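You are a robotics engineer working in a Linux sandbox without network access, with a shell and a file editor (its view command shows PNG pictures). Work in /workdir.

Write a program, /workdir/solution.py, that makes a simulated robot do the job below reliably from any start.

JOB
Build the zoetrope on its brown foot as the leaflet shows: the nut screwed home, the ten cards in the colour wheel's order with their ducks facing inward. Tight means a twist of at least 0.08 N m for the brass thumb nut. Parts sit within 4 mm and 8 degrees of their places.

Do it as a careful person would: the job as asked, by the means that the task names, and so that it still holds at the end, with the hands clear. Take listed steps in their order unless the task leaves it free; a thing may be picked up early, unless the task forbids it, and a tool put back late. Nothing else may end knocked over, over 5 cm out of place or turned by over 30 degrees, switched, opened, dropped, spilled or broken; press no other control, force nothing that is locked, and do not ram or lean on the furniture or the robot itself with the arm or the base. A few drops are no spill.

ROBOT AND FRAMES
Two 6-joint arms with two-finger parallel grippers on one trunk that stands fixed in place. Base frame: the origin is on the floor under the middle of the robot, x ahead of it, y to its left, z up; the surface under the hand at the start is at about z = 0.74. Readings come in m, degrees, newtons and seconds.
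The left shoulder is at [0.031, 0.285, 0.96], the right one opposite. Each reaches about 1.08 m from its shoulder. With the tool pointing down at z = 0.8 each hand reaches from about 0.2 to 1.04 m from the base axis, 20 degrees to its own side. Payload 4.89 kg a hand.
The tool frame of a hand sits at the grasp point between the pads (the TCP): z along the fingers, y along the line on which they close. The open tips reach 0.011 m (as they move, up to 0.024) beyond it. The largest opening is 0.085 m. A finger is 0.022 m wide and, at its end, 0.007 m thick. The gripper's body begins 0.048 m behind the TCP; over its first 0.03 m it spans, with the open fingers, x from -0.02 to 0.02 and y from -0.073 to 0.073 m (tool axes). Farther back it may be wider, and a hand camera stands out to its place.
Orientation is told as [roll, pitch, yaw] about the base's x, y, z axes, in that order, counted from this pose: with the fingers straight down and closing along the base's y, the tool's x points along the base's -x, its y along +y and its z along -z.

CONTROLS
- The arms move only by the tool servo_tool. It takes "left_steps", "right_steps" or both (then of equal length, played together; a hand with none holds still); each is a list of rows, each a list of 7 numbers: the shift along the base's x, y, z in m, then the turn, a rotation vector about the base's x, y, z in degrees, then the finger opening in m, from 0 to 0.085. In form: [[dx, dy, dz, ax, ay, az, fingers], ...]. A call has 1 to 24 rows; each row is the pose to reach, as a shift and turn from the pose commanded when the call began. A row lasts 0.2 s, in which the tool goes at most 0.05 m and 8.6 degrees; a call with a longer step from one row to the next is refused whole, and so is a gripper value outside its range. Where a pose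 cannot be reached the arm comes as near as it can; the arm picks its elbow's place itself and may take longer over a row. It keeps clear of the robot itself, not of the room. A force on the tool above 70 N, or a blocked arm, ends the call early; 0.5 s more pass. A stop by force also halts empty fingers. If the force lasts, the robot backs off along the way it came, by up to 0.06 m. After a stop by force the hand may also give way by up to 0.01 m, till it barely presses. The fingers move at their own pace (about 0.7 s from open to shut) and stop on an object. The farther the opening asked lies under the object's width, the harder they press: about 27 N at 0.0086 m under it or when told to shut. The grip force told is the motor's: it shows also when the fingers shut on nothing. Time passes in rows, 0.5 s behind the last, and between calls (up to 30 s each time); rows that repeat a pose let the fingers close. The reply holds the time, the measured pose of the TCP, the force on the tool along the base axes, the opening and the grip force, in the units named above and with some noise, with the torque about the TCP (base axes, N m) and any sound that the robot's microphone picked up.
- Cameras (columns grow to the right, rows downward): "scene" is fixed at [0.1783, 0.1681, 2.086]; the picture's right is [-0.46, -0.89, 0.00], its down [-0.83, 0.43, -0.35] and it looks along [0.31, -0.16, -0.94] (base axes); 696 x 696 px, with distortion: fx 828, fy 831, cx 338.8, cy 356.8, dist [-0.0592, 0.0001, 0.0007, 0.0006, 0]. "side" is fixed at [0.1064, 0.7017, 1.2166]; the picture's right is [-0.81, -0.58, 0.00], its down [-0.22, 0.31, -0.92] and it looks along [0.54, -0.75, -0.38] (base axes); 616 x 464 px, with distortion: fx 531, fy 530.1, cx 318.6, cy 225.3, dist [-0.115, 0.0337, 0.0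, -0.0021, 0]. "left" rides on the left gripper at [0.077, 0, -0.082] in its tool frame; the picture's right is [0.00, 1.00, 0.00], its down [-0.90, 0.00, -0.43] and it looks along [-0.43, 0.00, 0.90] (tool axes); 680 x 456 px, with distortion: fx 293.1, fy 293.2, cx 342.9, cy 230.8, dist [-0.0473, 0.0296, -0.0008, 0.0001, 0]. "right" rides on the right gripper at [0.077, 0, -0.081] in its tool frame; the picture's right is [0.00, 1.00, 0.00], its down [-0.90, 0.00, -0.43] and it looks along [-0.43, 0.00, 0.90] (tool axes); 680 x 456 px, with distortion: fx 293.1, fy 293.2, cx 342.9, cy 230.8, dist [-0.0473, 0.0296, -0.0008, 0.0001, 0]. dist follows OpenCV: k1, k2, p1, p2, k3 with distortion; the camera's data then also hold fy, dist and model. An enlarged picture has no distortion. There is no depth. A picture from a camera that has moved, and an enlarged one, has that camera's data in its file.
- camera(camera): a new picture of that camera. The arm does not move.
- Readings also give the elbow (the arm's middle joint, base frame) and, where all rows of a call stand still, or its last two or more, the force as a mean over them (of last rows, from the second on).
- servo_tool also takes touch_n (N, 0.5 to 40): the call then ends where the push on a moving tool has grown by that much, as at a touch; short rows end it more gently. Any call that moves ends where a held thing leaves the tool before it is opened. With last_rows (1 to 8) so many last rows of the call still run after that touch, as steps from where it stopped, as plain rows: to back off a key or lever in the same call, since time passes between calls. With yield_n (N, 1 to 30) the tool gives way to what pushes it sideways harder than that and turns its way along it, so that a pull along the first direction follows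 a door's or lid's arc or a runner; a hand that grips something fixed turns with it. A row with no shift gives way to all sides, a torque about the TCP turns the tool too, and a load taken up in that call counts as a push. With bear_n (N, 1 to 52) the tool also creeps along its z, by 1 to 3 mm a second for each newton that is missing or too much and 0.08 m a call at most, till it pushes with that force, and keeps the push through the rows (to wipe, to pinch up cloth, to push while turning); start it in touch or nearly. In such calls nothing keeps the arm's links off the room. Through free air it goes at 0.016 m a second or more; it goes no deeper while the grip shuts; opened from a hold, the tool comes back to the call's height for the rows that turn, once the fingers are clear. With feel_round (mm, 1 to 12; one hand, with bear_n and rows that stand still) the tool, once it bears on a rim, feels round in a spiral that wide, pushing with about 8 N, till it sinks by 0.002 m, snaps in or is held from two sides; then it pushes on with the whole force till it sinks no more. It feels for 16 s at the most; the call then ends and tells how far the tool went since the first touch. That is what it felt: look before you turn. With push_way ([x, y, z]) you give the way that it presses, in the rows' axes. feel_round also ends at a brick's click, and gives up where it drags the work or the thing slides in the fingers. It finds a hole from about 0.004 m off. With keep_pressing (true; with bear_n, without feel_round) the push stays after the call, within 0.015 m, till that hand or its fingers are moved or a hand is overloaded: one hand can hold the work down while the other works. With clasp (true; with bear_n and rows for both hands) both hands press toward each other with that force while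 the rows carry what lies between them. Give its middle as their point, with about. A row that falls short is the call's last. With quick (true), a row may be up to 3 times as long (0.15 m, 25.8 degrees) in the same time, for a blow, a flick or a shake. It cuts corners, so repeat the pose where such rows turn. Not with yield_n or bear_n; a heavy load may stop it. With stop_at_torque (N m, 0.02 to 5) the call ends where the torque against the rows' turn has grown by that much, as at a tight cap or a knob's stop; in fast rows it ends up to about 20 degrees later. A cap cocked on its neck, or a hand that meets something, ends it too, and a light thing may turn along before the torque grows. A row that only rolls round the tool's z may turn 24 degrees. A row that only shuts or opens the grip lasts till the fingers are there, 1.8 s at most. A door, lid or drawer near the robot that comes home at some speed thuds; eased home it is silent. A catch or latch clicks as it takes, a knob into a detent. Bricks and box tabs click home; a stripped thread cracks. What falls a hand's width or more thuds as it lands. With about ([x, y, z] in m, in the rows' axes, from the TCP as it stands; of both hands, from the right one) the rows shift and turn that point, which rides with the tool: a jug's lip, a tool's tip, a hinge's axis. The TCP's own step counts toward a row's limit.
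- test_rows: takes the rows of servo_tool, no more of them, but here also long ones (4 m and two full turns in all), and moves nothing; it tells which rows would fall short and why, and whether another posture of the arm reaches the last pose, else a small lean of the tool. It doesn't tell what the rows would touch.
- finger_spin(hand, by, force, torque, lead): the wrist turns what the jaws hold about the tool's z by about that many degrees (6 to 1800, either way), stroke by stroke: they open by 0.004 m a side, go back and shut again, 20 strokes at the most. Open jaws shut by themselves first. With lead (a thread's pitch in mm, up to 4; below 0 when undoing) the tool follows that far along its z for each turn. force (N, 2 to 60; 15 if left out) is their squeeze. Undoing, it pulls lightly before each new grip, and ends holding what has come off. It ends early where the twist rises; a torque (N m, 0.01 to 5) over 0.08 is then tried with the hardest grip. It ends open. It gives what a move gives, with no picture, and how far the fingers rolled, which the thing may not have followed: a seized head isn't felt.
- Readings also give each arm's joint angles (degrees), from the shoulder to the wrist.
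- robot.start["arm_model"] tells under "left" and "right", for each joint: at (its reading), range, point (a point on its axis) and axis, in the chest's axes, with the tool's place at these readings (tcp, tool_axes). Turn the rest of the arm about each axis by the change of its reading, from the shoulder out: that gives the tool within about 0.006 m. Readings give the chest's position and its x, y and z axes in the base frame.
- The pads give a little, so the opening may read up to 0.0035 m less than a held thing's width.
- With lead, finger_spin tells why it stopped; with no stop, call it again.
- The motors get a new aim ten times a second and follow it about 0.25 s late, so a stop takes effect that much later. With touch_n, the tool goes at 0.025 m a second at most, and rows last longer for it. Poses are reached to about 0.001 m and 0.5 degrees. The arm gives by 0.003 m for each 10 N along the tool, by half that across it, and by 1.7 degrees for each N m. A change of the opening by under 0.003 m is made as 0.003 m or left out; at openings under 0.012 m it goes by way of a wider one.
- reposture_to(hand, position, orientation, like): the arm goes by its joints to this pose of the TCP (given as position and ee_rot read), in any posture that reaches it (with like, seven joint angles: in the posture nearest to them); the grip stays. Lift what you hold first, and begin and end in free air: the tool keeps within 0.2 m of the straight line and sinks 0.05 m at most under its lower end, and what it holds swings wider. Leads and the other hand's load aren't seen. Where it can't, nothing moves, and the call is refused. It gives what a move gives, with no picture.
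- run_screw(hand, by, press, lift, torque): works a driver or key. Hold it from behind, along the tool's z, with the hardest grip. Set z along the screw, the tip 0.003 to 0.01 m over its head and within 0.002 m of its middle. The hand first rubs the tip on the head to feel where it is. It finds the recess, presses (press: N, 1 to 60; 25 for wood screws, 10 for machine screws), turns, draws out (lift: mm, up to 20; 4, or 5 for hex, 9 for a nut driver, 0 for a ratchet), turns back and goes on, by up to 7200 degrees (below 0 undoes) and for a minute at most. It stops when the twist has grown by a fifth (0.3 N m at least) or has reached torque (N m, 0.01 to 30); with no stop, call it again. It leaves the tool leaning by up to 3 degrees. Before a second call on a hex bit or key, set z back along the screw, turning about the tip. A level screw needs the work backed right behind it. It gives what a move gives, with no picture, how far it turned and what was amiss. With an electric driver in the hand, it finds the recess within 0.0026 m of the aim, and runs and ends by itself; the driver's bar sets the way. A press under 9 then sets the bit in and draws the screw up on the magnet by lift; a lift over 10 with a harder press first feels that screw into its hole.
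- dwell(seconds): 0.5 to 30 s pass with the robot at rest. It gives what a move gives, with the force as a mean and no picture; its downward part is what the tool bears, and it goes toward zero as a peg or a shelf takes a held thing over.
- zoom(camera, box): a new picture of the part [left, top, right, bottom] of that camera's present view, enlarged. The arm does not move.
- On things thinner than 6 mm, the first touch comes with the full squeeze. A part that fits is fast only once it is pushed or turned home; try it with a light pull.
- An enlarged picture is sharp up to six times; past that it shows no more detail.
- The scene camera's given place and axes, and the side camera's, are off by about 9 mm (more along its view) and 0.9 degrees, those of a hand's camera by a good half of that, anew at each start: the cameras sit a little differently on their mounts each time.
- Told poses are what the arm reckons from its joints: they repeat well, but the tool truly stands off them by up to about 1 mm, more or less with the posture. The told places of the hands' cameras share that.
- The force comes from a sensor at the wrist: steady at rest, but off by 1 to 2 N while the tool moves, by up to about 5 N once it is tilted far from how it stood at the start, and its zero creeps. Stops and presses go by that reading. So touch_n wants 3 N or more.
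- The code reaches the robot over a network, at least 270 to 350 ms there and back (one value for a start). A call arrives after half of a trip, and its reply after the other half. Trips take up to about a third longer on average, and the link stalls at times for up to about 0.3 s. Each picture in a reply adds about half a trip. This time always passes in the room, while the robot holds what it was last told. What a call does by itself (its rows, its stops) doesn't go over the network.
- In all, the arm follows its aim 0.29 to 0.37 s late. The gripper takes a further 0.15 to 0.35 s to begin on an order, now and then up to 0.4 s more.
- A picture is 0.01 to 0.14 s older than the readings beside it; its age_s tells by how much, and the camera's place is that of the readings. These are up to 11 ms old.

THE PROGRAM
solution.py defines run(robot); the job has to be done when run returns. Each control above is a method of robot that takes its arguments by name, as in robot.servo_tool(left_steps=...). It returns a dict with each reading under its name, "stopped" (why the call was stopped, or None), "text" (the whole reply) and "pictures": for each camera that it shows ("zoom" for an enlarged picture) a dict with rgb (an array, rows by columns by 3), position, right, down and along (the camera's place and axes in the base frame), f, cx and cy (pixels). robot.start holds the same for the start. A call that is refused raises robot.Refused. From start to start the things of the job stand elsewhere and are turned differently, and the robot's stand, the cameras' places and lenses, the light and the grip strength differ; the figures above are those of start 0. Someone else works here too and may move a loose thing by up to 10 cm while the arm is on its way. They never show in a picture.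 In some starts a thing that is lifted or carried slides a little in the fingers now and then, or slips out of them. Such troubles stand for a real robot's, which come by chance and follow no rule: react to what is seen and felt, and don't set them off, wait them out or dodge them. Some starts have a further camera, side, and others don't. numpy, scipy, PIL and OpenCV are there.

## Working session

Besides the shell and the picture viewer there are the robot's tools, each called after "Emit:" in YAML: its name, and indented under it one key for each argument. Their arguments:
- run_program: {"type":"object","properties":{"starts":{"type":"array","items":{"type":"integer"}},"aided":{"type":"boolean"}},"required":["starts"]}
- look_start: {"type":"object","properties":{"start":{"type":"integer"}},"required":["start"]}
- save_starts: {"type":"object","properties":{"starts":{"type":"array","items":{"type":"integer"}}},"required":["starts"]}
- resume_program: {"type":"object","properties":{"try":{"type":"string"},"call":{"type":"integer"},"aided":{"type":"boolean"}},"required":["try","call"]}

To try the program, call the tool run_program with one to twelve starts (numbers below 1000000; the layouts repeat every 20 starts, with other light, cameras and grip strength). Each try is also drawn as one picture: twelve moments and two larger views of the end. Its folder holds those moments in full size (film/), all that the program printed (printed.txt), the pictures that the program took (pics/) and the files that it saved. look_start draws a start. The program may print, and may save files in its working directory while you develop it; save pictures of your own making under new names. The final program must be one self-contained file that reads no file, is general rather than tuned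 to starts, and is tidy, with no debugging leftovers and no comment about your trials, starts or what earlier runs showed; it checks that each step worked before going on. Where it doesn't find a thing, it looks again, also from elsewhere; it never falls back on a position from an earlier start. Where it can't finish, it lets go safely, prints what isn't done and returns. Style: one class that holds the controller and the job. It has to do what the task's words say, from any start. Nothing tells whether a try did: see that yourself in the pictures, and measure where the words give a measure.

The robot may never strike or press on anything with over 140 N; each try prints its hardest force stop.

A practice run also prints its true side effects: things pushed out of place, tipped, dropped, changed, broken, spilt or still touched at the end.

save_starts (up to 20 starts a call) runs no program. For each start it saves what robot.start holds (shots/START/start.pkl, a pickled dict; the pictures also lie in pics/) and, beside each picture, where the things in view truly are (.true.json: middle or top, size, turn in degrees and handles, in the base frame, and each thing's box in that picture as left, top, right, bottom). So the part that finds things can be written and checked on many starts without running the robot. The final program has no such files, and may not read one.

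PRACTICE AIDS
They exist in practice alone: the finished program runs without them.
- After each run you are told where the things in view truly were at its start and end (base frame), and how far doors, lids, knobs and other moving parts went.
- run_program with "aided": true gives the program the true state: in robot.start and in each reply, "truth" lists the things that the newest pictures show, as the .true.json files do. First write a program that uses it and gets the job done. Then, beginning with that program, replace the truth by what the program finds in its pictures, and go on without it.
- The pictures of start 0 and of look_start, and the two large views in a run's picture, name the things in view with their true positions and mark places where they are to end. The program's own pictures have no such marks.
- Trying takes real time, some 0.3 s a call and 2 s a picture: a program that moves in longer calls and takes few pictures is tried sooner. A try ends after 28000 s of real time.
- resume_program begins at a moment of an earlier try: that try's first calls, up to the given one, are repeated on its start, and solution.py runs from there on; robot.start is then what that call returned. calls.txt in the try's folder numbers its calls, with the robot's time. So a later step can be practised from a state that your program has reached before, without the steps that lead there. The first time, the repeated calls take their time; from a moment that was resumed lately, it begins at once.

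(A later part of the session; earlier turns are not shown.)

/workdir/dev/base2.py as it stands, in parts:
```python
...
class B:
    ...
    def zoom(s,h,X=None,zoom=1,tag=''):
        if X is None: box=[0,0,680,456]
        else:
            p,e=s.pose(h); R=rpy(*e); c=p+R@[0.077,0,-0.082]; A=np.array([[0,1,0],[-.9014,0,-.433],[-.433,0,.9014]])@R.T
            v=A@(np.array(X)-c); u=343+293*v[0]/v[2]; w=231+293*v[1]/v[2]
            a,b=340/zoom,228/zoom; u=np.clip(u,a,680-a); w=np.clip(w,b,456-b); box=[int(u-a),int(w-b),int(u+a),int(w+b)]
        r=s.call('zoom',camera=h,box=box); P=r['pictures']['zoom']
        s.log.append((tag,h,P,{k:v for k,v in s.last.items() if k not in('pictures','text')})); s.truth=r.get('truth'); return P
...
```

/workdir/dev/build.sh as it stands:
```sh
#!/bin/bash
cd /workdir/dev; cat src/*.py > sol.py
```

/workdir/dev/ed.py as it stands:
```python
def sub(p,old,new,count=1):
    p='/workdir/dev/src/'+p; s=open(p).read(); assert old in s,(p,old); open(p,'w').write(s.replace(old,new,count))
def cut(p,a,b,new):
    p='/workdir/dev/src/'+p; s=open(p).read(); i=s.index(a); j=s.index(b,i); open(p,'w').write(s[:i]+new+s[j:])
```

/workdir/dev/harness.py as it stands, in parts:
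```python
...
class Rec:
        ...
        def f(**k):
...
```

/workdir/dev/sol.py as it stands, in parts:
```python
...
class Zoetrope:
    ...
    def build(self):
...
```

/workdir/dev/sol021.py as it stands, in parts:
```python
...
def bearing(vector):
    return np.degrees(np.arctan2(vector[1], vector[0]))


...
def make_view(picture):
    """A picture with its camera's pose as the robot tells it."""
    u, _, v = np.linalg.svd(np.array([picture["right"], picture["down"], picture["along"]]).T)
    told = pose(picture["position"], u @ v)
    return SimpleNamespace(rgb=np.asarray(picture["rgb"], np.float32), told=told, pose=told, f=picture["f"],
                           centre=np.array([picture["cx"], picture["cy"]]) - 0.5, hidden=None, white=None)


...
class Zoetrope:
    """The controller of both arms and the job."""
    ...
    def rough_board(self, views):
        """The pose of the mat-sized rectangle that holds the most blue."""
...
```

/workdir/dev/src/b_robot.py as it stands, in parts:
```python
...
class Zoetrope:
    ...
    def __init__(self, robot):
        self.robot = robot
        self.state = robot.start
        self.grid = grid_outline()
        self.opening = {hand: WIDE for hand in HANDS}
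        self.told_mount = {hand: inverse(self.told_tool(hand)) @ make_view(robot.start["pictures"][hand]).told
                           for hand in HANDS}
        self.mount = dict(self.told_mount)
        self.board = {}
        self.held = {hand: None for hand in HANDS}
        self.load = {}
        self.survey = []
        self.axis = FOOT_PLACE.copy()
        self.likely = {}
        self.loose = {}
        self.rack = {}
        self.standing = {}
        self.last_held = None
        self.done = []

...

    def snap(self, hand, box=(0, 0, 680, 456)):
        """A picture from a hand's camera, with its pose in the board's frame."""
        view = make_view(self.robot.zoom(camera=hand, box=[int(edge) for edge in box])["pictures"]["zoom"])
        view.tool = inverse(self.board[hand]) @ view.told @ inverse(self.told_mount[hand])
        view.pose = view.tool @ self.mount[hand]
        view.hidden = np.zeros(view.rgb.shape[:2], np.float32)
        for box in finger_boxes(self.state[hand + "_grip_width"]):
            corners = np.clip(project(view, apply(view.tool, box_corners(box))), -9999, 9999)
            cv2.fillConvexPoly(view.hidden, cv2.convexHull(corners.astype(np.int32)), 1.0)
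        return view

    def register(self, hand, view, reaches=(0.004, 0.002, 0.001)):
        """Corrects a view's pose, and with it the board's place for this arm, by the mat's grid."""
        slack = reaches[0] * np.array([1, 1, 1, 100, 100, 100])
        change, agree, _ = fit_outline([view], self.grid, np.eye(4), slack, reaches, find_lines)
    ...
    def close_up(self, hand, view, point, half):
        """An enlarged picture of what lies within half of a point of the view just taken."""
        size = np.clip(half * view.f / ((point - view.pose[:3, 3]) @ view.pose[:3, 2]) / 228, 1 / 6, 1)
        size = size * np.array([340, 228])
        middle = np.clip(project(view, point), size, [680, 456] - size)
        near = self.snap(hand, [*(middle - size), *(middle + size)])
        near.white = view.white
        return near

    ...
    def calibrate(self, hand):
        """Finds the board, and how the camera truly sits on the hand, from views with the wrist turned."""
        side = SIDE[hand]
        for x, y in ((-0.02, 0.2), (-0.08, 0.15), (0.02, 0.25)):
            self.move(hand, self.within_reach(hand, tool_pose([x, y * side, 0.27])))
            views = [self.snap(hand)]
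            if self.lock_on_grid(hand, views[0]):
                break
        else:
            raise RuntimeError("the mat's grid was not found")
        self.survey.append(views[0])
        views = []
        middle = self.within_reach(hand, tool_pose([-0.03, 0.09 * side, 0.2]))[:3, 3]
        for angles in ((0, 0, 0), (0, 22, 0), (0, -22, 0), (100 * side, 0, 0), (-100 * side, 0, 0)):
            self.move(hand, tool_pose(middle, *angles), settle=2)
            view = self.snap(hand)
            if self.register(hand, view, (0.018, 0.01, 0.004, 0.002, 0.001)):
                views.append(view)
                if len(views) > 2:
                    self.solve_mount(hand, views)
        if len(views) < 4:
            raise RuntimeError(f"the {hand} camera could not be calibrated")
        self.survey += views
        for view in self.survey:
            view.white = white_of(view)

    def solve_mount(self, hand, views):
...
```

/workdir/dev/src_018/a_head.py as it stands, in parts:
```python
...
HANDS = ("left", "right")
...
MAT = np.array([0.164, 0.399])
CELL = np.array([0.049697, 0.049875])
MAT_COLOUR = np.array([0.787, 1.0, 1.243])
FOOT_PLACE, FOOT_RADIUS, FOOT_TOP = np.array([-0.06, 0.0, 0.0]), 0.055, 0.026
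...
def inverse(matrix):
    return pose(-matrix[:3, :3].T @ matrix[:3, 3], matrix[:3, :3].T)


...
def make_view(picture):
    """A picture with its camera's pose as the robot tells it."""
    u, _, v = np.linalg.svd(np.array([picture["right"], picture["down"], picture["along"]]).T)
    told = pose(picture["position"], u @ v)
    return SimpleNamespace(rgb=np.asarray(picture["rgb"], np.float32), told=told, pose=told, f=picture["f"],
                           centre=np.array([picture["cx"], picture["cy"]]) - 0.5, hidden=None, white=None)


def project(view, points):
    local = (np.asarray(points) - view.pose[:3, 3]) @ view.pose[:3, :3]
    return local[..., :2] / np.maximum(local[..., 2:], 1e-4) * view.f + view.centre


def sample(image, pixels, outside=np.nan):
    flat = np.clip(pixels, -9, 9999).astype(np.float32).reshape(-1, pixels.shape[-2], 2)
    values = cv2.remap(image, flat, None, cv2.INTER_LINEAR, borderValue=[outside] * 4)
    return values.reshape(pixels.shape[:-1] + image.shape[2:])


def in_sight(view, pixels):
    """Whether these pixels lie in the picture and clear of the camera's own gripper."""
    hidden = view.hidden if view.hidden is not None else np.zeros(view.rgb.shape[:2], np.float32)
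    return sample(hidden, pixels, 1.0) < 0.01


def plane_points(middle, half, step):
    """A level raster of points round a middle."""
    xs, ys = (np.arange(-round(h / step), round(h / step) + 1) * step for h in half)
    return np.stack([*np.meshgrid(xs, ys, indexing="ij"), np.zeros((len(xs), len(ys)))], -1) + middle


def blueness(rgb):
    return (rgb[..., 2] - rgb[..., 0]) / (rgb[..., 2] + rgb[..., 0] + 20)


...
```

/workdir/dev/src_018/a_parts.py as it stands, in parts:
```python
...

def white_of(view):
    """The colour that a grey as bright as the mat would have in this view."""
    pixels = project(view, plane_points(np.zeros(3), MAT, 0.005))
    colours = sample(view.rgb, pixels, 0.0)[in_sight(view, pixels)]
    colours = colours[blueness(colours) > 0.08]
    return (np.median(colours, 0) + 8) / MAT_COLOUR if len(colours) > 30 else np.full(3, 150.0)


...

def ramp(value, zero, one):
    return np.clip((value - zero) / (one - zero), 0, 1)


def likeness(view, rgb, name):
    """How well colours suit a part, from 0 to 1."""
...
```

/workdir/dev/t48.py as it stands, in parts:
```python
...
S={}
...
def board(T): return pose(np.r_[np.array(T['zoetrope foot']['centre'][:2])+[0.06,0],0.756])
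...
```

```bash
cd /workdir/dev; sed -n 400,760p src/c_job.py
```

```text
        raise RuntimeError("the colour wheel could not be read")

    def read_drum(self, hand):
        """Looks down into the drum and notes where cards stand in it; returns the drum's pose."""
        near = self.close_up(hand, self.look_down_axis(hand, 0.31, 12), self.axis + 0.09 * UP, 0.09)
        self.standing = cards_in_drum(near, self.axis)
        self.say(hand, 'standing', self.standing)  #DBG
        drum = pose(self.axis + DRUM * UP, turn(min(self.standing, default=0)))
        return drum if self.standing else fit_disc(near, drum, [0.0015, 0.0015, 0.0005, 0.8, 0.8, 20])[0]

    def swing(self, hand, degrees):
        """Turns the drum by the card that the hand holds in it."""
        here, pivot = self.tool(hand), pose(self.axis)
        shares = (1 - np.cos(np.linspace(0, np.pi, max(11, int(abs(degrees) / 3)))[1:])) / 2
        return self.play(hand, [pivot @ pose(rotation=turn(degrees * share)) @ inverse(pivot) @ here
                                for share in (*shares, 1)])

    def leave_card(self, hand, opening=0.013):
        self.set_fingers(hand, opening)
        self.move(hand, self.tool(hand) @ pose([0, 0, -CARD_PINCH - 0.012]), step=0.012, settle=0)

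    def reseat_card(self, hand, drum, way, swing=0.0):
        """Takes a card in the drum between the pads, which leans it inward; if asked, turns the drum by it."""
        slot = slot_pose(drum, way)
        tools = [slot @ top_grip(0.016, yaw) for yaw in (0, 180)]
        tool = min(tools, key=lambda option: abs(tool_angles(option)[0] + swing / 2))
        self.opening[hand] = 0.024
        self.travel(hand, tool @ pose([0, 0, -0.03]), 0.17, settle=2)
        self.look(hand)
        if self.bring(hand, np.eye(4), tool, 0.008, 0.0006, touch_n=4):
            self.set_fingers(hand, 0.0)
            self.say(hand, 'pinched', round(way))  #DBG
            if swing and self.holds(hand, "card"):
                self.move(hand, self.tool(hand) @ pose([0, 0, 0.009]), step=0.0015, touch_n=4)
                self.swing(hand, swing)
        self.leave_card(hand, 0.016)

    def next_slot(self, hand, order):
        """Notes which cards are in, and has the next one's slot near the station; returns its bearing."""
        for _ in range(5):
            drum = self.read_drum(hand)
            ends = [way for way in self.standing if (way - 36) % 360 not in self.standing]
            if len(ends) > 1:
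                continue
            self.done = [step for step in self.done if step not in order] + order[:len(self.standing)]
            if not ends:
                return bearing(slot_pose(drum, STATION)[:3, 3] - self.axis)
            off = wrap(STATION + 36 - ends[0])
            if abs(off) < 18:
                return STATION - off
            self.reseat_card(hand, drum, ends[0], np.clip(off, -90, 90))
        raise RuntimeError("the cards in the drum are not as they should be")

    def take_card(self, colour):
        """Grips a card in the rack with the right hand."""
        place = self.rack.pop(colour)
        tool, self.last_held = place @ top_grip(), place[:3, 3]
        self.opening["right"] = opening_for("card")
        self.travel("right", shifted(tool, 0.04 * UP), 0.155, settle=2, apart=0.15)
        self.look("right")
        if not self.grip("right", "card", place, tool):
            return False
        self.held["right"] = pose([0, 0, self.tool("right")[2, 3] - RACK_FLOOR], DOWN)
        return True

    def measure_card(self, watch, edge_on):
        """Finds where the card sits in the right hand's fingers, by a view of its face and one of its edge."""
        guess = self.carried("right")
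        near = self.close_up("left", watch, apply(guess, 0.025 * UP), 0.06)
        motions = raster(spread(0.008, 0.001), 0, np.arange(-0.028, 0.01, 0.001), 0, spread(12, 2), 0)
        place, _, share = fit_card(near, guess, motions, [0.005, 0.0002, 0.02, 0.2, 8, 0.2])
        place, _, edge = fit_card_edge(edge_on, place if share > 0.4 else guess)
        self.say("right", 'card', (six_of(inverse(guess) @ place) * [1e3, 1e3, 1e3, 57.3, 57.3, 57.3]).round(1), 'share %.2f %.2f' % (share, edge))  #DBG
        self.held["right"] = inverse(self.tool("right")) @ place

    def insert_card(self, watch, way):
        """Puts the right hand's card into the slot at this bearing; returns that slot, or None if the card is lost."""
        hand, guess = "right", pose(self.axis + DRUM * UP, turn(way))
        outside = shifted(slot_pose(guess, way), 0.028 * UP + 0.02 * heading(way))
        for attempt in range(6):
            if not self.move(hand, self.tool(hand) @ pose([0, 0, -0.016]), step=0.005, settle=0):
                tool = outside @ inverse(self.held[hand])
                self.travel(hand, tool, tool[2, 3] + 0.028, settle=2, apart=0.15)
            if not self.holds(hand, "card"):
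                return None
            near = self.close_up(hand, self.look(hand), self.axis + (DRUM + RIM) * UP, 0.095)
            drum, _, share = fit_disc(near, guess, [0.0015, 0.0015, 0.0005, 0.8, 0.8, 20])
            self.say(hand, 'drum', (drum[:3, 3] * 1000).round(1), 'yaw %.1f tilt %.1f share %.2f' % (wrap(bearing(drum[:3, 0]) - way, 36), tilt_of(drum), share))  #DBG
            slot = slot_pose(drum, way)
            self.measure_card(watch, near)
            aim = slot @ pose([0, (0, 0, 0.0008, -0.0008, 0.0016, -0.0016)[attempt], 0.012])
            if self.bring(hand, self.held[hand], aim, 0.008, touch_n=4):
                self.move(hand, self.carried(hand) @ pose([0, 0, -0.0135]) @ inverse(self.held[hand]),
                          step=0.0015, touch_n=4)
            self.say(hand, 'in slot', ((inverse(slot) @ self.carried(hand))[:3, 3] * 1000).round(1))  #DBG
            if not self.holds(hand, "card"):
                return None
            if np.linalg.norm((self.carried(hand) - slot)[:3, 3]) < 0.0025:
                return slot
        raise RuntimeError("a card would not go into its slot")

    def set_card(self, colour, watch, way, last):
        """Puts the held card in and turns the next slot to the station; True if it is then seen to stand there."""
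        slot = self.insert_card(watch, way)
        if slot is None:
            self.set_fingers("right", opening_for("card"))
            return False
        stopped = not last and self.swing("right", STATION + 36 - bearing(slot[:3, 3] - self.axis))
        place = self.carried("right")
        self.leave_card("right")
        seen = card_colour(self.close_up("left", watch, place[:3, 3], 0.06), place, (0.013, 0.015, 0.017))
        print('   seen', colour, seen, None if seen is None else colour_miss(seen, colour, 0.8).round(2))  #DBG
        return not stopped and seen is not None and colour_miss(seen, colour, 0.8) < 0.3

    def set_cards(self, order):
        for _ in range(10):
            way, watch = self.next_slot("right", order), None
            rest = [colour for colour in order if colour not in self.done]
            if not rest:
                return
            for colour in rest:
                if colour not in self.rack or not self.take_card(colour):
                    self.recover_card(colour)
                    self.view_spindle("left")
                    way, watch = self.next_slot("left", order), None
                watch = watch or self.watch_from("left")
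                if not self.set_card(colour, watch, way, colour == order[-1]):
                    self.say("right", 'ANOMALY', colour)  #DBG
                    break
                self.done.append(colour)
                way = STATION
        raise RuntimeError("the cards could not all be put in")

    def straighten_cards(self, hand):
        """Leans inward every card that leans out, where it would catch the band."""
        for _ in range(4):
            drum = self.read_drum(hand)
            ways = [way for way, lean in self.standing.items() if lean > 1.2]
            for way in ways:
                self.reseat_card(hand, drum, way)
            if not ways:
                return

    # ------------------------------------------------------------ a card that has fallen

    def circle_round(self, point, half, phase):
        """Close-ups of a place from five sides."""
        hand, views = "left" if point[1] > 0.1 else "right", []
        self.opening[hand] = WIDE
        middle = np.clip(-self.posture(hand, tool_pose(point))[1], -15, 15) + phase
        yaws = middle + np.array([-130, -65, 0, 65, 130])
        for yaw in yaws if tool_angles(self.tool(hand))[0] < middle else yaws[::-1]:
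            camera = np.minimum(point * [1, 1, 0] - 0.17 * heading(yaw) + 0.25 * UP, [0.2, 1, 1])
            self.travel(hand, self.within_reach(hand, self.viewpoint(hand, camera, yaw)), settle=2)
            views.append(self.close_up(hand, self.look(hand), point, half))
        return views

    def find_card(self, colour, near):
        """The pose of the middle of a card that has fallen near a place, and whether its way round is sure."""
        slots = [pose([x, y, RACK_FLOOR], turn(90)) @ CARD_MIDDLE for x, ys in RACK_ROWS.items() for y in ys]
        for wide, phase in ((0.14, 12), (0.18, -20), (0.24, 0)):
            middle, views = pose(near * [1, 1, 0]), []
            for half, turned, enough in ((wide, phase, 0.8), (0.07, -phase, 0.42)):
                views += self.circle_round(middle[:3, 3], half, turned)
                middle, share = search_card(views[-5:], colour, middle[:3, 3], [middle, *slots], self.other_cards())
                self.note(colour, views[-5:], near, middle, share)  #DBG
                if share > enough:
                    return right_way_round(views, colour, middle)
        raise RuntimeError(f"the {colour} card fell and was not found")

    def plan_rescue(self, middle, sure, failed):
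        """The best hold on a fallen card, and whether it is fit for the drum or for handing over."""
        holds = [("card", ["right"], face_grips(middle, [0], [0], [0], [0]), True),
                 ("width", ["left"], edge_grips("width", middle, (90, 105, 120, 240, 255, 270), (-0.5, -0.25, 0)), True)]
        holds = holds * sure + [(name, HANDS, edge_grips(name, middle, range(0, 360, 5), spread(1.04, 0.08)), False)
                                for name in ("width", "length")]
        holds.append(("card", HANDS, face_grips(middle, range(0, 360, 90), (0, 180), (-1, 0, 1), (-20, 0, 20)), False))
        best = None, False
        for name, hands, options, ready in holds:
            options = [(tool, cost + 3 * (not ready) + 2 * sum(np.abs(tool - old).max() < 0.2 for old in failed))
                       for tool, cost in options if tilt_of(tool) > 133]
            plan = self.plan_grip(name, options, hands, best[0])
            best = best if plan is best[0] else (plan, ready)
        return best

    def way_out(self, hand):
        """The shortest free shift of the hand that lifts its card and takes it out from under the drum."""
        tool, points = self.tool(hand), self.obstacles()
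        card = apply(self.carried(hand) @ CARD_MIDDLE, card_rim(step=0.006)[:, :3])
        points = cKDTree(points[np.linalg.norm(points - tool[:3, 3], axis=1) < 0.16])

        def trouble(shift):
            there = card + shift
            under = (np.linalg.norm((there - self.axis)[:, :2], axis=1) < DISC_RADIUS + 0.003) & (there[:, 2] < DRUM)
            gaps = np.array([(points.query(card + share * shift)[0].min(),
                              self.clearance(hand, shifted(tool, share * shift), self.width(hand), points.data))
                             for share in (0.25, 0.5, 0.75, 1)])
            return (np.hypot(*shift[:2]) + 0.2 * under.any() + 0.1 * (terrain(there, False) < 0).mean()
                    + 5 * np.maximum(0, 0.008 - gaps).sum())

        return min((length * heading(way) + height * UP for length in np.arange(0, 0.1, 0.015)
                    for way in range(0, 360, 20 if length else 360) for height in (0.022, 0.008)), key=trouble)

    def hand_over(self):
        """Passes the card that the left hand holds by its width to the right hand; True if that then holds it."""
        held = self.held["left"]
        lean = 45 + np.degrees(np.arcsin(held[2, 2])) / 2
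        card = pose([-0.07, 0.15, 0.13], turn(-25, lean) @ turn(0 if held[2, 1] < 0 else 180))
        self.make_room("right", pose(self.axis))
        if not self.loaded("left") or self.travel("left", card @ inverse(held), 0.2, settle=2, apart=0):
            return False
        card = self.carried("left")
        self.opening["right"] = 0.026
        self.travel("right", card @ top_grip(-0.03), 0.24, apart=0)
        if not self.loaded("left") or not self.grip("right", "card", card, card @ top_grip()):
            return False
        self.held["right"] = inverse(top_grip())
        self.set_fingers("left", 0.056)
        self.move("left", self.tool("left") @ pose([0, 0, -0.07]), step=0.02)
        return self.loaded("right")

    def recover_card(self, colour):
        """Gets a fallen card back into the right hand, by way of a free spot and the left hand if need be."""
        failed = []
        for _ in range(10):
            middle, sure = self.find_card(colour, self.last_held)
            plan, ready = self.plan_rescue(middle, sure, failed)
            if plan is None:
                break
            hand, self.last_held = plan.hand, middle[:3, 3]
            self.opening[hand] = opening_for(plan.name)
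            self.travel(hand, plan.tool @ pose([0, 0, -0.07]), 0.17, settle=2)
            self.look(hand)
            if self.grip(hand, plan.name, middle @ inverse(CARD_MIDDLE), plan.tool):
                shift = self.way_out(hand)
                self.say(hand, 'lift', (shift * 1000).round())  #DBG
                self.move(hand, shifted(self.tool(hand), shift), step=0.005, touch_n=5)
            if not self.loaded(hand):
                failed.append(plan.tool)
            elif ready and (hand == "right" or self.hand_over()):
                return
            elif self.loaded(hand):
                self.lay_down(hand)
        raise RuntimeError(f"the {colour} card fell and could not be taken up again")

    # ------------------------------------------------------------ band

    def measure_band(self, hand, watch, slack):
        """Finds where the band sits in the fingers, by both hands' cameras."""
        view = self.look(hand)
        guess = view.tool @ self.held[hand]
        place, _, share = fit_band([view, self.close_up(other_hand(hand), watch, guess[:3, 3], 0.1)], guess, slack)
        self.say(hand, 'band held', (six_of(inverse(guess) @ place) * [1e3, 1e3, 1e3, 57.3, 57.3, 57.3]).round(1), (place[:3, 3] * 1000).round(1), 'tilt %.1f share %.2f' % (tilt_of(place), share))  #DBG
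        if share > 0.2:
            self.held[hand] = inverse(view.tool) @ place

    def lower_band(self, hand, watch):
        """Lowers the held band over the cards as far as the fingers can go; True if it is round them all."""
        goal = self.level_goal(hand, self.axis + (CARD_TOPS + 0.022) * UP)
        for _ in range(2):
            tool = goal @ inverse(self.held[hand])
            self.travel(hand, tool, tool[2, 3], settle=2, apart=0.1)
            if not self.holds(hand, "band"):
                return False
            self.measure_band(hand, watch, [0.01, 0.01, 0.01, 8, 8, 1e-3])
        if self.bring(hand, self.held[hand], shifted(goal, -0.019 * UP), touch_n=4):
            room = apply(self.tool(hand), [0, 0, tip_reach(0)])[2] - CARD_TOPS - 0.0015
            self.move(hand, shifted(self.tool(hand), -room * UP), step=0.002, touch_n=3)
        if not self.holds(hand, "band"):
            return False
        self.measure_band(hand, watch, [0.003, 0.003, 0.006, 5, 5, 1e-3])
        return apply(self.carried(hand), circle(BAND_INNER, 0)[:, :3])[:, 2].max() < CARD_TOPS - 0.006

    def put_on_band(self, hand, watch):
        """Lets the held band down over the cards, unless it is lost on the way."""
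        for _ in range(3):
            if self.lower_band(hand, watch) or not self.holds(hand, "band"):
                self.set_fingers(hand, 0.016)
                self.move(hand, self.rise(hand, 0.19), step=0.02)
                return
            self.move(hand, shifted(self.tool(hand), 0.04 * UP), step=0.01)
            self.make_room(hand, pose(self.axis))
            self.straighten_cards(other_hand(hand))
            watch = self.watch_from(other_hand(hand))
        raise RuntimeError("the band would not go over the cards")

    def band_on_drum(self):
        """The band's pose if it lies on the drum, at its place or caught on the cards; else None."""
        views = [self.watch_from(hand) for hand in HANDS]
        views = [self.close_up(hand, view, self.axis + 0.08 * UP, 0.11) for hand, view in zip(HANDS, views)]
        guesses = [pose(self.axis + height * UP) for height in (BAND_SEAT, CARD_TOPS)]
        guesses += [pose(self.axis + 0.09 * UP, lean) for lean in leanings([20])]
        place, _, share = best_of([fit_band(views, guess, [0.006, 0.006, 0.01, 6, 6, 1e-3]) for guess in guesses])
        self.say("right", 'band on drum', (place[:3, 3] * 1000).round(1), 'tilt %.1f share %.2f' % (tilt_of(place), share))  #DBG
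        return place if share > 0.22 else None

    def set_band(self):
        caught = None
        self.straighten_cards("right")
        for _ in range(6):
            hand = self.pick("band", caught)
            if hand is None:
                continue
            self.put_on_band(hand, self.watch_from(other_hand(hand)))
            caught = self.band_on_drum()
            if caught is not None and caught[2, 3] < BAND_SEAT + 0.004 and tilt_of(caught) < 4:
                return
        raise RuntimeError("the band could not be put on")

    # ------------------------------------------------------------ the whole job

    def build(self):
        self.set_up()
        self.read_rack()
        self.travel("right", self.within_reach("right", tool_pose([0.09, -0.2, 0.23])))
        self.survey.append(self.look("right"))
        self.take_stock()
        self.view_spindle("right")
        for name in PARTS:
            hand = self.mount_part(name)
            self.done.append(name)
        self.screw_nut(hand)
        self.done.append("tightening")
        order = self.read_wheel()
        self.set_cards(order)
        self.set_band()
        self.done.append("band")
        self.set_cards(order)

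    def clear_hands(self):
        """Sets down whatever is still held and takes both hands away from the work."""
        for hand in self.board:
            if self.loaded(hand):
                self.lay_down(hand)
            elif not self.opening[hand]:
                self.set_fingers(hand, self.width(hand) + 0.012)
        for hand in self.board:
            self.park(hand)

    def run(self):
        for stage in (self.build, self.clear_hands):
            try:
                stage()
            except (RuntimeError, self.robot.Refused) as trouble:
                print("Stopped:", trouble)
        missing = [step + " card" * (step in COLOURS) for step in (*PARTS, "tightening", *COLOURS, "band")
                   if step not in self.done]
        print("Not done: " + ", ".join(missing) if missing else "The zoetrope is built.")


def run(robot):
    Zoetrope(robot).run()
```

```bash
cd /workdir/dev; cat t48.py; cat harness.py; cat show.sh; cat ed.py; cat data.py; cat t46.py; ls ../runs | tail -5
```

```text
from data import *
from harness import *
import json,os
S={}
for d in glob.glob('../shots/*'):
    st=pickle.load(open(d+'/start.pkl','rb')); T=json.load(open(d+'/pics/000_scene.true.json')); T=T if isinstance(T,list) else T['things']
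    S[int(d.split('/')[-1])]=(st['pictures'],{t['name']:t for t in T})
for d in glob.glob('../runs/0[12]*'):
    try:
        e=pickle.load(open(d+'/log.pkl','rb'))
        if isinstance(e,list): e=e[0]
        r=Rec.unpack(e[2]); S.setdefault(int(d.split('start')[1]),(r['pictures'],{t['name']:t for t in r['truth']}))
    except Exception as x: pass
for s,(P,T) in list(S.items()):
    if 'zoetrope foot' not in T: del S[s]
def board(T): return pose(np.r_[np.array(T['zoetrope foot']['centre'][:2])+[0.06,0],0.756])
if __name__=='__main__':
    R=[]
    for s,(P,T) in S.items():
        for h in HANDS:
            v=make_view(P[h]); px=project(v,apply(board(T),plane_points(np.zeros(3),MAT-0.02,0.004))); c=sample(v.rgb,px).reshape(-1,3); c=c[np.isfinite(c[:,0])]; c=c[c.max(1)>70]
            if len(c)<200: print('few',s,h); continue
            b=blueness(c); m=np.median(c[b>np.percentile(b,60)],0)
            g=v.rgb.mean(2); hp=g-cv2.GaussianBlur(g,(0,0),1.5); noise=np.median(np.abs(hp[:150]))*1.48; sharp=np.percentile(np.hypot(*np.gradient(g)),99.5)
            R.append((s,h,*m,blueness(m),np.log(m[1]/np.sqrt(m[0]*m[2])),noise,sharp,(v.rgb>=254).any(2).mean()))
    A=np.array([r[2:] for r in R]); print(len(A))
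    for j,n in enumerate('R G B blue green noise sharp clip'.split()):
        o=np.argsort(A[:,j]); print(n,np.percentile(A[:,j],[0,2,10,50,90,98,100]).round(2),[str(R[k][0])+R[k][1][0] for k in o[:4]],[str(R[k][0])+R[k][1][0] for k in o[-4:]])
    pickle.dump(R,open('cams.pkl','wb'))
import pickle, time, os, glob, json, numpy as np, cv2
def read_log(path):
    out=[]
    with open(path,'rb') as f:
        while True:
            try: e=pickle.load(f)
            except EOFError: return out
            if isinstance(e,list): return e
            out.append(e)
class Rec:
    """records replies; optionally replays the first n of an earlier log, then goes live"""
    def __init__(s,robot=None,replay=None,n=None,out='log.pkl'):
        s.r=robot; s.f=open(out,'wb') if robot is not None else None; s.k=0; s.t0=time.time()
        s.old=read_log(replay) if replay else None
        s.n=n if n is not None else (len(s.old)-1 if s.old else 0)
        s.start=s.unpack(s.old[0][2]) if s.old else robot.start
        s.put(s.old[0] if s.old else ('start',{},s.pack(s.start))); s.truth={}; s.note(s.start)
        s.Refused=robot.Refused if robot is not None else type('Refused',(Exception,),{})
    def put(s,e):
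        if s.f: pickle.dump(e,s.f); s.f.flush()
    def note(s,r):
        s.now=r.get('truth') or []
        for t in s.now: s.truth[t['name']]=t
        if s.f and s.k>s.n and any(w in r.get('text','') for w in('sound','heard','thud','crack','click')): print('SOUND',s.k,r['text'][-160:].replace('\n','|'))
    def pack(s,r):
        r=dict(r); r['pictures']={k:{**P,'rgb':cv2.imencode('.png',np.ascontiguousarray(P['rgb']),[cv2.IMWRITE_PNG_COMPRESSION,1])[1]} for k,P in (r.get('pictures') or {}).items()}; return r
    @staticmethod
    def unpack(r):
        r=dict(r); r['pictures']={k:{**P,'rgb':cv2.imdecode(P['rgb'],1)} for k,P in r['pictures'].items()}; return r
    def __getattr__(s,name):
        if name.startswith('__'): raise AttributeError(name)
        def f(**k):
            s.k+=1
            if s.old and s.k<=s.n:
                e=s.old[s.k]
                if e[0]!=name: raise EOFError(f'replay diverged at {s.k}: {e[0]} recorded, {name} asked')
                s.put(e); r=s.unpack(e[2])
            elif s.r is None: raise EOFError('end of log')
            else:
                r=getattr(s.r,name)(**k); s.put((name,k,s.pack(r)))
            s.note(r); return r
        return f
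    def save(s):
        s.f.close(); print('real %.0f calls %d'%(time.time()-s.t0,s.k))
class Dropper:
    """lets go of the held thing after so many further rows, as a slip would"""
    def __init__(s,robot): s.r=robot; s.start=robot.start; s.Refused=robot.Refused; s.left=None; s.w={}
    def __getattr__(s,name): return getattr(s.r,name)
    def servo_tool(s,**k):
        h='left' if 'left_steps' in k else 'right'; rows=k[h+'_steps']
        if s.left is not None and s.hand==h and rows[0][6]<s.w[h]:
            if s.left<len(rows):
                n=s.left; s.left=None; rows=rows+[rows[-1]]*3; grip=rows[0][6]
                rows=rows[:n]+[r[:6]+[max(.013,s.w[h]+.008)] for r in rows[n:n+3]]
                s.r.servo_tool(**{h+'_steps':rows[:24]}); r=dict(s.r.servo_tool(**{h+'_steps':[[0]*6+[grip]]*5})); r['stopped']='INJECTED drop'; s.w[h]=r[h+'_grip_width']; return r
            s.left-=len(rows)
        r=s.r.servo_tool(**k); s.w[h]=r[h+'_grip_width']; return r
#!/bin/bash
for d in "$@"; do echo == $d; sed -n '/on spindle disc/,$p' /workdir/runs/$d/dbg.txt | grep -v -e '^   cand' -e 'drum scores' -e brought -e '^   seen' -e ' drum \[' -e 'on spindle disc' -e ' standing ' -e 'in slot' -e 'r card \[' | awk '/^plan/{p=$0; next} {if(p)print p; p=""; print}' | sed 's/| tcp \(\[[^]]*\]\).*F/\1 F/; s/np.float64//g; s/stopped in row [0-9]* ([a-z]* hand)://; s/the force on the tool changed[^[]*/touch /; s/; the commanded[^[]*/ /; s/array//; s/{.name.*yaw/yaw/; s/, .foot_top.*//; s/  */ /g' | grep -v 'r gripped card .* 7[345]\.[0-9 ]*\] F' | cut -c1-140; done
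def sub(p,old,new,count=1):
    p='/workdir/dev/src/'+p; s=open(p).read(); assert old in s,(p,old); open(p,'w').write(s.replace(old,new,count))
def cut(p,a,b,new):
    p='/workdir/dev/src/'+p; s=open(p).read(); i=s.index(a); j=s.index(b,i); open(p,'w').write(s[:i]+new+s[j:])
import pickle,glob,sys
from sol import *
from harness import Rec
np.set_printoptions(precision=4,suppress=True,linewidth=170)
def save(n,im): cv2.imwrite(n,np.clip(np.nan_to_num(im),0,255).astype(np.uint8)[...,::-1])
def tile(ims,cols,name='m.jpg'):
    h=max(i.shape[0] for i in ims); w=max(i.shape[1] for i in ims); M=np.zeros(((len(ims)+cols-1)//cols*h,cols*w,3),np.float32)
    for k,i in enumerate(ims): M[k//cols*h:k//cols*h+i.shape[0],k%cols*w:k%cols*w+i.shape[1]]=i if i.ndim==3 else i[...,None]
    save('/workdir/dev/'+name,M)
def small(im,s): return cv2.resize(np.nan_to_num(im),None,fx=s,fy=s,interpolation=cv2.INTER_AREA if s<1 else cv2.INTER_CUBIC)
def load(d):
    L=pickle.load(open(d+'/log.pkl','rb')); out,sv=pickle.load(open(d+'/views.pkl','rb')); V=[]
    for tag,h,k,P,T,truth in out:
        v=make_view(Rec.unpack(L[k][2])['pictures']['zoom']); v.pose=P; v.tool=T; v.tag=tag; v.hand=h
        C=np.array(truth['zoetrope foot']['centre'])+[0.06,0,0]; C[2]=0.756
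        v.truth={n:{**t,'p':np.array(t['centre'])-C} for n,t in truth.items() if 'centre' in t}
        w=[e[2][h+'_grip_width'] for e in L[:k] if h+'_grip_width' in e[2]][-1]
        v.hidden=np.zeros(v.rgb.shape[:2],np.float32)
        for box in finger_boxes(w):
            cv2.fillConvexPoly(v.hidden,cv2.convexHull(np.clip(project(v,apply(v.tool,box_corners(box))),-9999,9999).astype(np.int32)),1.0)
        v.white=V[-1].white if 'zoom' in tag else white_of(v)
        V.append(v)
    return V
RUNS=sorted(glob.glob('/workdir/runs/010_*'))
def draw(v,outline,P,col=(255,0,0),im=None):
    im=v.rgb.copy() if im is None else im
    for u in project(v,apply(P,outline[:,:3])):
        if np.abs(u).max()<2000: cv2.circle(im,(int(round(u[0])),int(round(u[1]))),1,col,-1)
    return im
from data import *
import sol
r=Rec(None,'../runs/017_start531/log.pkl'); z=Zoetrope(r); z.set_up(); V=[]; old=sol.card_colour
def hook(v,p,h):
    c=old(v,p,h); 
    if not V or V[-1] is not v: V.append(v); print('\nwhite',v.white.round(),end=' ')
    px=project(v,apply(p,[0,0.0012,.068])); print(c.round(2),v.rgb[int(px[1]),int(px[0])].astype(int),end=' '); return c
sol.card_colour=hook
try: z.read_rack()
except RuntimeError: pass
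tile([small(v.rgb,.7) for v in V[:3]],3)
021_start560
021_start563
021_start566
021_start571
021_start573
```

```bash
cd /workdir/dev; cat > final.sh <<'EOF'
#!/bin/bash
# strips the development lines
cd /workdir/dev; ./build.sh; grep -v '#DBG' sol.py | cat -s > /tmp/f.py
python3 - <<'PY'
import re
s=open('/workdir/dev/sol.py').read()
s='\n'.join(l for l in s.split('\n') if '#DBG' not in l)
s=re.sub(r'\n\n\n+(    [^ ])',r'\n\n\1',s)
s=re.sub(r'\n\n\n\n+',r'\n\n\n',s)
open('/workdir/dev/final.py','w').write(s)
compile(s,'final.py','exec')
print(len(s.split('\n')),'lines')
PY
EOF
chmod +x final.sh; ./final.sh; python3 -m pyflakes final.py 2>&1 | head; awk 'length>125' final.py | wc -l; cp final.py ../solution.py
```

```text
1776 lines
python3.13: No module named pyflakes
3
```

```bash
cd /workdir/dev; cp -r src src_021; grep -n "white\b" src/*.py | grep -v '"white"'; grep -n "tones(\|likeness(" src/*.py; cat > t49.py <<'EOF'
from t48 import *
R=[]
for s,(P,T) in list(S.items()):
    b=Zoetrope.rough_board(None,[make_view(P[n]) for n in ('left','right','scene')]); e=(b-board(T))[:2,3]*1000
    R.append((s,*e,bearing(b[:3,0])))
R=np.array(R); o=np.argsort(-np.hypot(R[:,1],R[:,2])); print(R[o[:12]].round(1)); print(np.percentile(R[:,3],[0,50,100]))
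EOF
time python3 t49.py
```

```text
src/a_head.py:147:                           centre=np.array([picture["cx"], picture["cy"]]) - 0.5, hidden=None, white=None)
src/a_parts.py:19:    level = np.log((rgb + 8) / view.white)
src/a_parts.py:221:    """The edges round the coloured part of a card's face: its foot, its sides and the white oval's rim."""
src/b_robot.py:272:        view.white = white_of(view)
src/b_robot.py:281:        near.white = view.white
src/b_robot.py:343:            view.white = white_of(view)
src/a_parts.py:17:def tones(view, rgb):
src/a_parts.py:27:def likeness(view, rgb, name):
src/a_parts.py:29:    light, red, blue = tones(view, rgb)
src/a_parts.py:59:    like = likeness(view, rgb, name) * seen
src/a_parts.py:250:    return np.array(tones(view, np.median(colours, 0))[1:]) if len(colours) > 5 else None
src/a_search.py:8:def card_likeness(view, colour):
src/a_search.py:10:    light, red, blue = tones(view, cv2.GaussianBlur(view.rgb, (0, 0), 1.0))
src/a_search.py:83:        return np.array(tones(view, np.median(sample(view.rgb, pixels[None], 0.0), (0, 1))))
src/a_search.py:109:    images, fits = [card_likeness(view, colour) for view in views], []
src/c_job.py:305:            share *= likeness(near, sample(near.rgb, face[None], 0.0), name).mean() > 0.25
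src/c_job.py:395:            names, worst = name_colours([tones(view, np.median(sample(view.rgb, project(view, sector), 0.0), (0, 1)))
[[ 228.     0.   -30.     0. ]
 [2060.     0.   -30.     0. ]
 [2039.    22.3  -11.9   -2. ]
 [   6.   -10.   -20.     0. ]
 [ 301.     5.   -20.     0. ]
 [2076.   -12.2  -16.2    2. ]
 [ 218.   -20.     0.     0. ]
 [2085.    -0.   -20.     0. ]
 [2031.    -0.   -20.     0. ]
 [2004.   -10.   -15.     0. ]
 [ 408.    15.     5.     0. ]
 [2082.     5.   -15.     0. ]]
[-2.  0.  2.]
real	1m35.571s
user	1m33.716s
sys	0m1.412s
```

```bash
cd /workdir/dev; cat > /tmp/e.py <<'EOF'
import sys; sys.path.insert(0,'/workdir/dev')
from ed import *
import re
sub('a_head.py','MAT_COLOUR = np.array([0.787, 1.0, 1.243])','MAT_COLOUR = np.array([121.0, 156.0, 196.0])  # every picture is balanced so that the mat has this colour')
sub('a_head.py','hidden=None, white=None)','hidden=None)')
cut('a_parts.py','def white_of(view):','def ramp(','''def balance(view):
    """The gains that give the mat its usual colour in this view; None if little of it is in sight."""
    pixels = project(view, plane_points(np.zeros(3), MAT, 0.005))
    colours = sample(view.rgb, pixels, 0.0)[in_sight(view, pixels)]
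    if len(colours) < 300:
        return None
    blue = blueness(colours)
    return MAT_COLOUR / np.median(colours[blue > np.percentile(blue, 90) - 0.12], 0)


def tones(rgb):
    """Brightness against the mat's, redness and blueness, on a log scale."""
    level = np.log((rgb + 8) / (MAT_COLOUR[1] + 8))
    return level[..., 1], *(np.clip(level[..., k] - level[..., 1], -1.1, 1.1) for k in (0, 2))


''')
for f in ('a_parts.py','a_search.py','c_job.py'):
    p='/workdir/dev/src/'+f; s=open(p).read()
    s=s.replace('tones(view, ','tones(').replace('def likeness(view, rgb','def likeness(rgb').replace(' likeness(view, rgb',' likeness(rgb').replace(' likeness(near, ',' likeness(')
    open(p,'w').write(s)
sub('b_robot.py','''    def snap(self, hand, box=(0, 0, 680, 456)):
        """A picture from a hand's camera, with its pose in the board's frame."""
        view = make_view(self.robot.zoom(camera=hand, box=[int(edge) for edge in box])["pictures"]["zoom"])''',
'''    def snap(self, hand, part=None):
        """A balanced picture from a hand's camera, or a part of its view, with its pose in the board's frame."""
        view = make_view(self.robot.zoom(camera=hand, box=part or [0, 0, 680, 456])["pictures"]["zoom"])''')
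sub('b_robot.py','''            cv2.fillConvexPoly(view.hidden, cv2.convexHull(corners.astype(np.int32)), 1.0)
        return view''','''            cv2.fillConvexPoly(view.hidden, cv2.convexHull(corners.astype(np.int32)), 1.0)
        gains = None if part else balance(view)
        if gains is not None:
            self.gains[hand] = gains.astype(np.float32)
        view.rgb *= self.gains[hand]
        return view''')
sub('b_robot.py','''        view.white = white_of(view)
        return view''','''        return view''')
sub('b_robot.py','''        near = self.snap(hand, [*(middle - size), *(middle + size)])
        near.white = view.white
        return near''','''        return self.snap(hand, np.r_[middle - size, middle + size].astype(int).tolist())''')
sub('b_robot.py','''        for view in self.survey:
            view.white = white_of(view)
''','')
sub('b_robot.py','''        self.board = {}
''','''        self.gains = {hand: np.ones(3, np.float32) for hand in HANDS}
        self.board = {}
''')
sub('a_head.py','rgb=np.asarray(picture["rgb"], np.float32)','rgb=np.array(picture["rgb"], np.float32)')
EOF
python3 /tmp/e.py; ./build.sh; cat > t50.py <<'EOF'
from t48 import *
R=[]
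class Fake:
    def __init__(s,P): s.P=P; s.start={'pictures':P}
for s,(P,T) in list(S.items()):
    for h in HANDS:
        v=make_view(P[h]); v.pose=inverse(board(T))@v.told
        g=balance(v)
        px=project(v,plane_points(np.zeros(3),MAT-0.02,0.004)); c=sample(v.rgb,px).reshape(-1,3); c=c[np.isfinite(c[:,0])]; c=c[c.max(1)>70]
        b=blueness(c); m=np.median(c[b>np.percentile(b,60)],0)
        R.append((s,*(m*g),*g))
R=np.array(R); print(np.percentile(R[:,1:],[0,2,50,98,100],axis=0).round(2))
EOF
python3 t50.py
```

```text
[[113.89 151.25 191.25   0.66   0.73   0.8 ]
 [115.67 152.41 193.78   0.79   0.82   0.83]
 [119.42 155.42 196.82   0.95   0.99   1.05]
 [121.65 158.22 200.41   1.22   1.22   1.28]
 [123.76 160.21 203.35   1.39   1.39   1.4 ]]
```

```bash
cd /workdir/dev; grep -l cards_in_drum t*.py; grep -h -c "drum scores" ../runs/0*/dbg.txt | tr '\n' ' '; ls -d ../runs/* | tr '\n' ' '; du -sh ../runs; df -h /workdir | tail -1; ls -la D.pkl C.pkl R.pkl; cat $(grep -l cards_in_drum t*.py | tail -1)
```

```text
t39.py
0 0 0 0 0 0 0 0 0 0 0 0 0 0 0 0 0 0 0 0 0 0 0 0 0 0 0 0 0 13 13 9 10 2 2 2 0 2 2 2 2 0 0 0 0 0 15 9 10 0 13 ../runs/002_start0 ../runs/003_start0 ../runs/004_start0 ../runs/004_start12 ../runs/005_start0 ../runs/006_start0 ../runs/007_start0 ../runs/008_start0 ../runs/009_start0 ../runs/010_start101 ../runs/010_start102 ../runs/010_start103 ../runs/010_start104 ../runs/010_start105 ../runs/010_start108 ../runs/010_start110 ../runs/010_start112 ../runs/010_start114 ../runs/010_start116 ../runs/010_start118 ../runs/010_start119 ../runs/011_start200 ../runs/011_start205 ../runs/011_start218 ../runs/012_start221 ../runs/012_start222 ../runs/012_start223 ../runs/012_start224 ../runs/012_start226 ../runs/012_start227 ../runs/012_start228 ../runs/012_start229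 ../runs/012_start230 ../runs/012_start231 ../runs/012_start233 ../runs/012_start238 ../runs/013_start301 ../runs/013_start307 ../runs/013_start308 ../runs/013_start309 ../runs/013_start316 ../runs/013_start318 ../runs/014_start320 ../runs/014_start323 ../runs/014_start326 ../runs/014_start331 ../runs/014_start334 ../runs/015_start401 ../runs/015_start407 ../runs/015_start408 ../runs/015_start409 ../runs/015_start416 ../runs/015_start418 ../runs/016_start500 ../runs/016_start503 ../runs/016_start506 ../runs/016_start511 ../runs/017_start520 ../runs/017_start523 ../runs/017_start526 ../runs/017_start531 ../runs/018_start520 ../runs/018_start523 ../runs/018_start526 ../runs/018_start531 ../runs/019_start541 ../runs/019_start547 ../runs/020_start549 ../runs/020_start552 ../runs/020_start554 ../runs/021_start560 ../runs/021_start563 ../runs/021_start566 ../runs/021_start571 ../runs/021_start573 8.0G	../runs
/dev/vda        252G   11G   71G  14% /
-rw-r--r-- 1 agent agent 26034987 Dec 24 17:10 C.pkl
-rw-r--r-- 1 agent agent 19805315 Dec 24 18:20 D.pkl
-rw-r--r-- 1 agent agent     4982 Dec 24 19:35 R.pkl
import sys,os,pickle,io,contextlib
sys.path.insert(0,'/workdir/dev')
import numpy as np, sol016, types
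src=open('/workdir/solution.py').read(); G={}; exec(src,G); open('/workdir/dev/wrap016.py','w').write(src)
from harness import Rec
s=int(sys.argv[1]); r=Rec(None,f'../runs/016_start{s}/log.pkl'); z=G['Z'](r); z.dropper=types.SimpleNamespace(); z.f=open('/dev/null','wb')
z.rng=np.random.default_rng(int(abs(r.start['left_position'][0])*1e6+abs(r.start['right_position'][1])*1e4))
out=[]; old=sol016.cards_in_drum
def hook(view,axis):
    C=np.array(r.truth['bearing bead']['centre'])-axis; C[2]=.756
    out.append((G['pk'](view),axis,[{**t,'p':np.array(t['centre'])-C} for t in r.now if t['name']=='picture card'],r.k)); return old(view,axis)
sol016.cards_in_drum=hook
with contextlib.redirect_stdout(io.StringIO()):
    try: z.run()
    except EOFError as e: pass
print(s,r.k,len(out)); pickle.dump(out,open(f'top_{s}.pkl','wb'))
```

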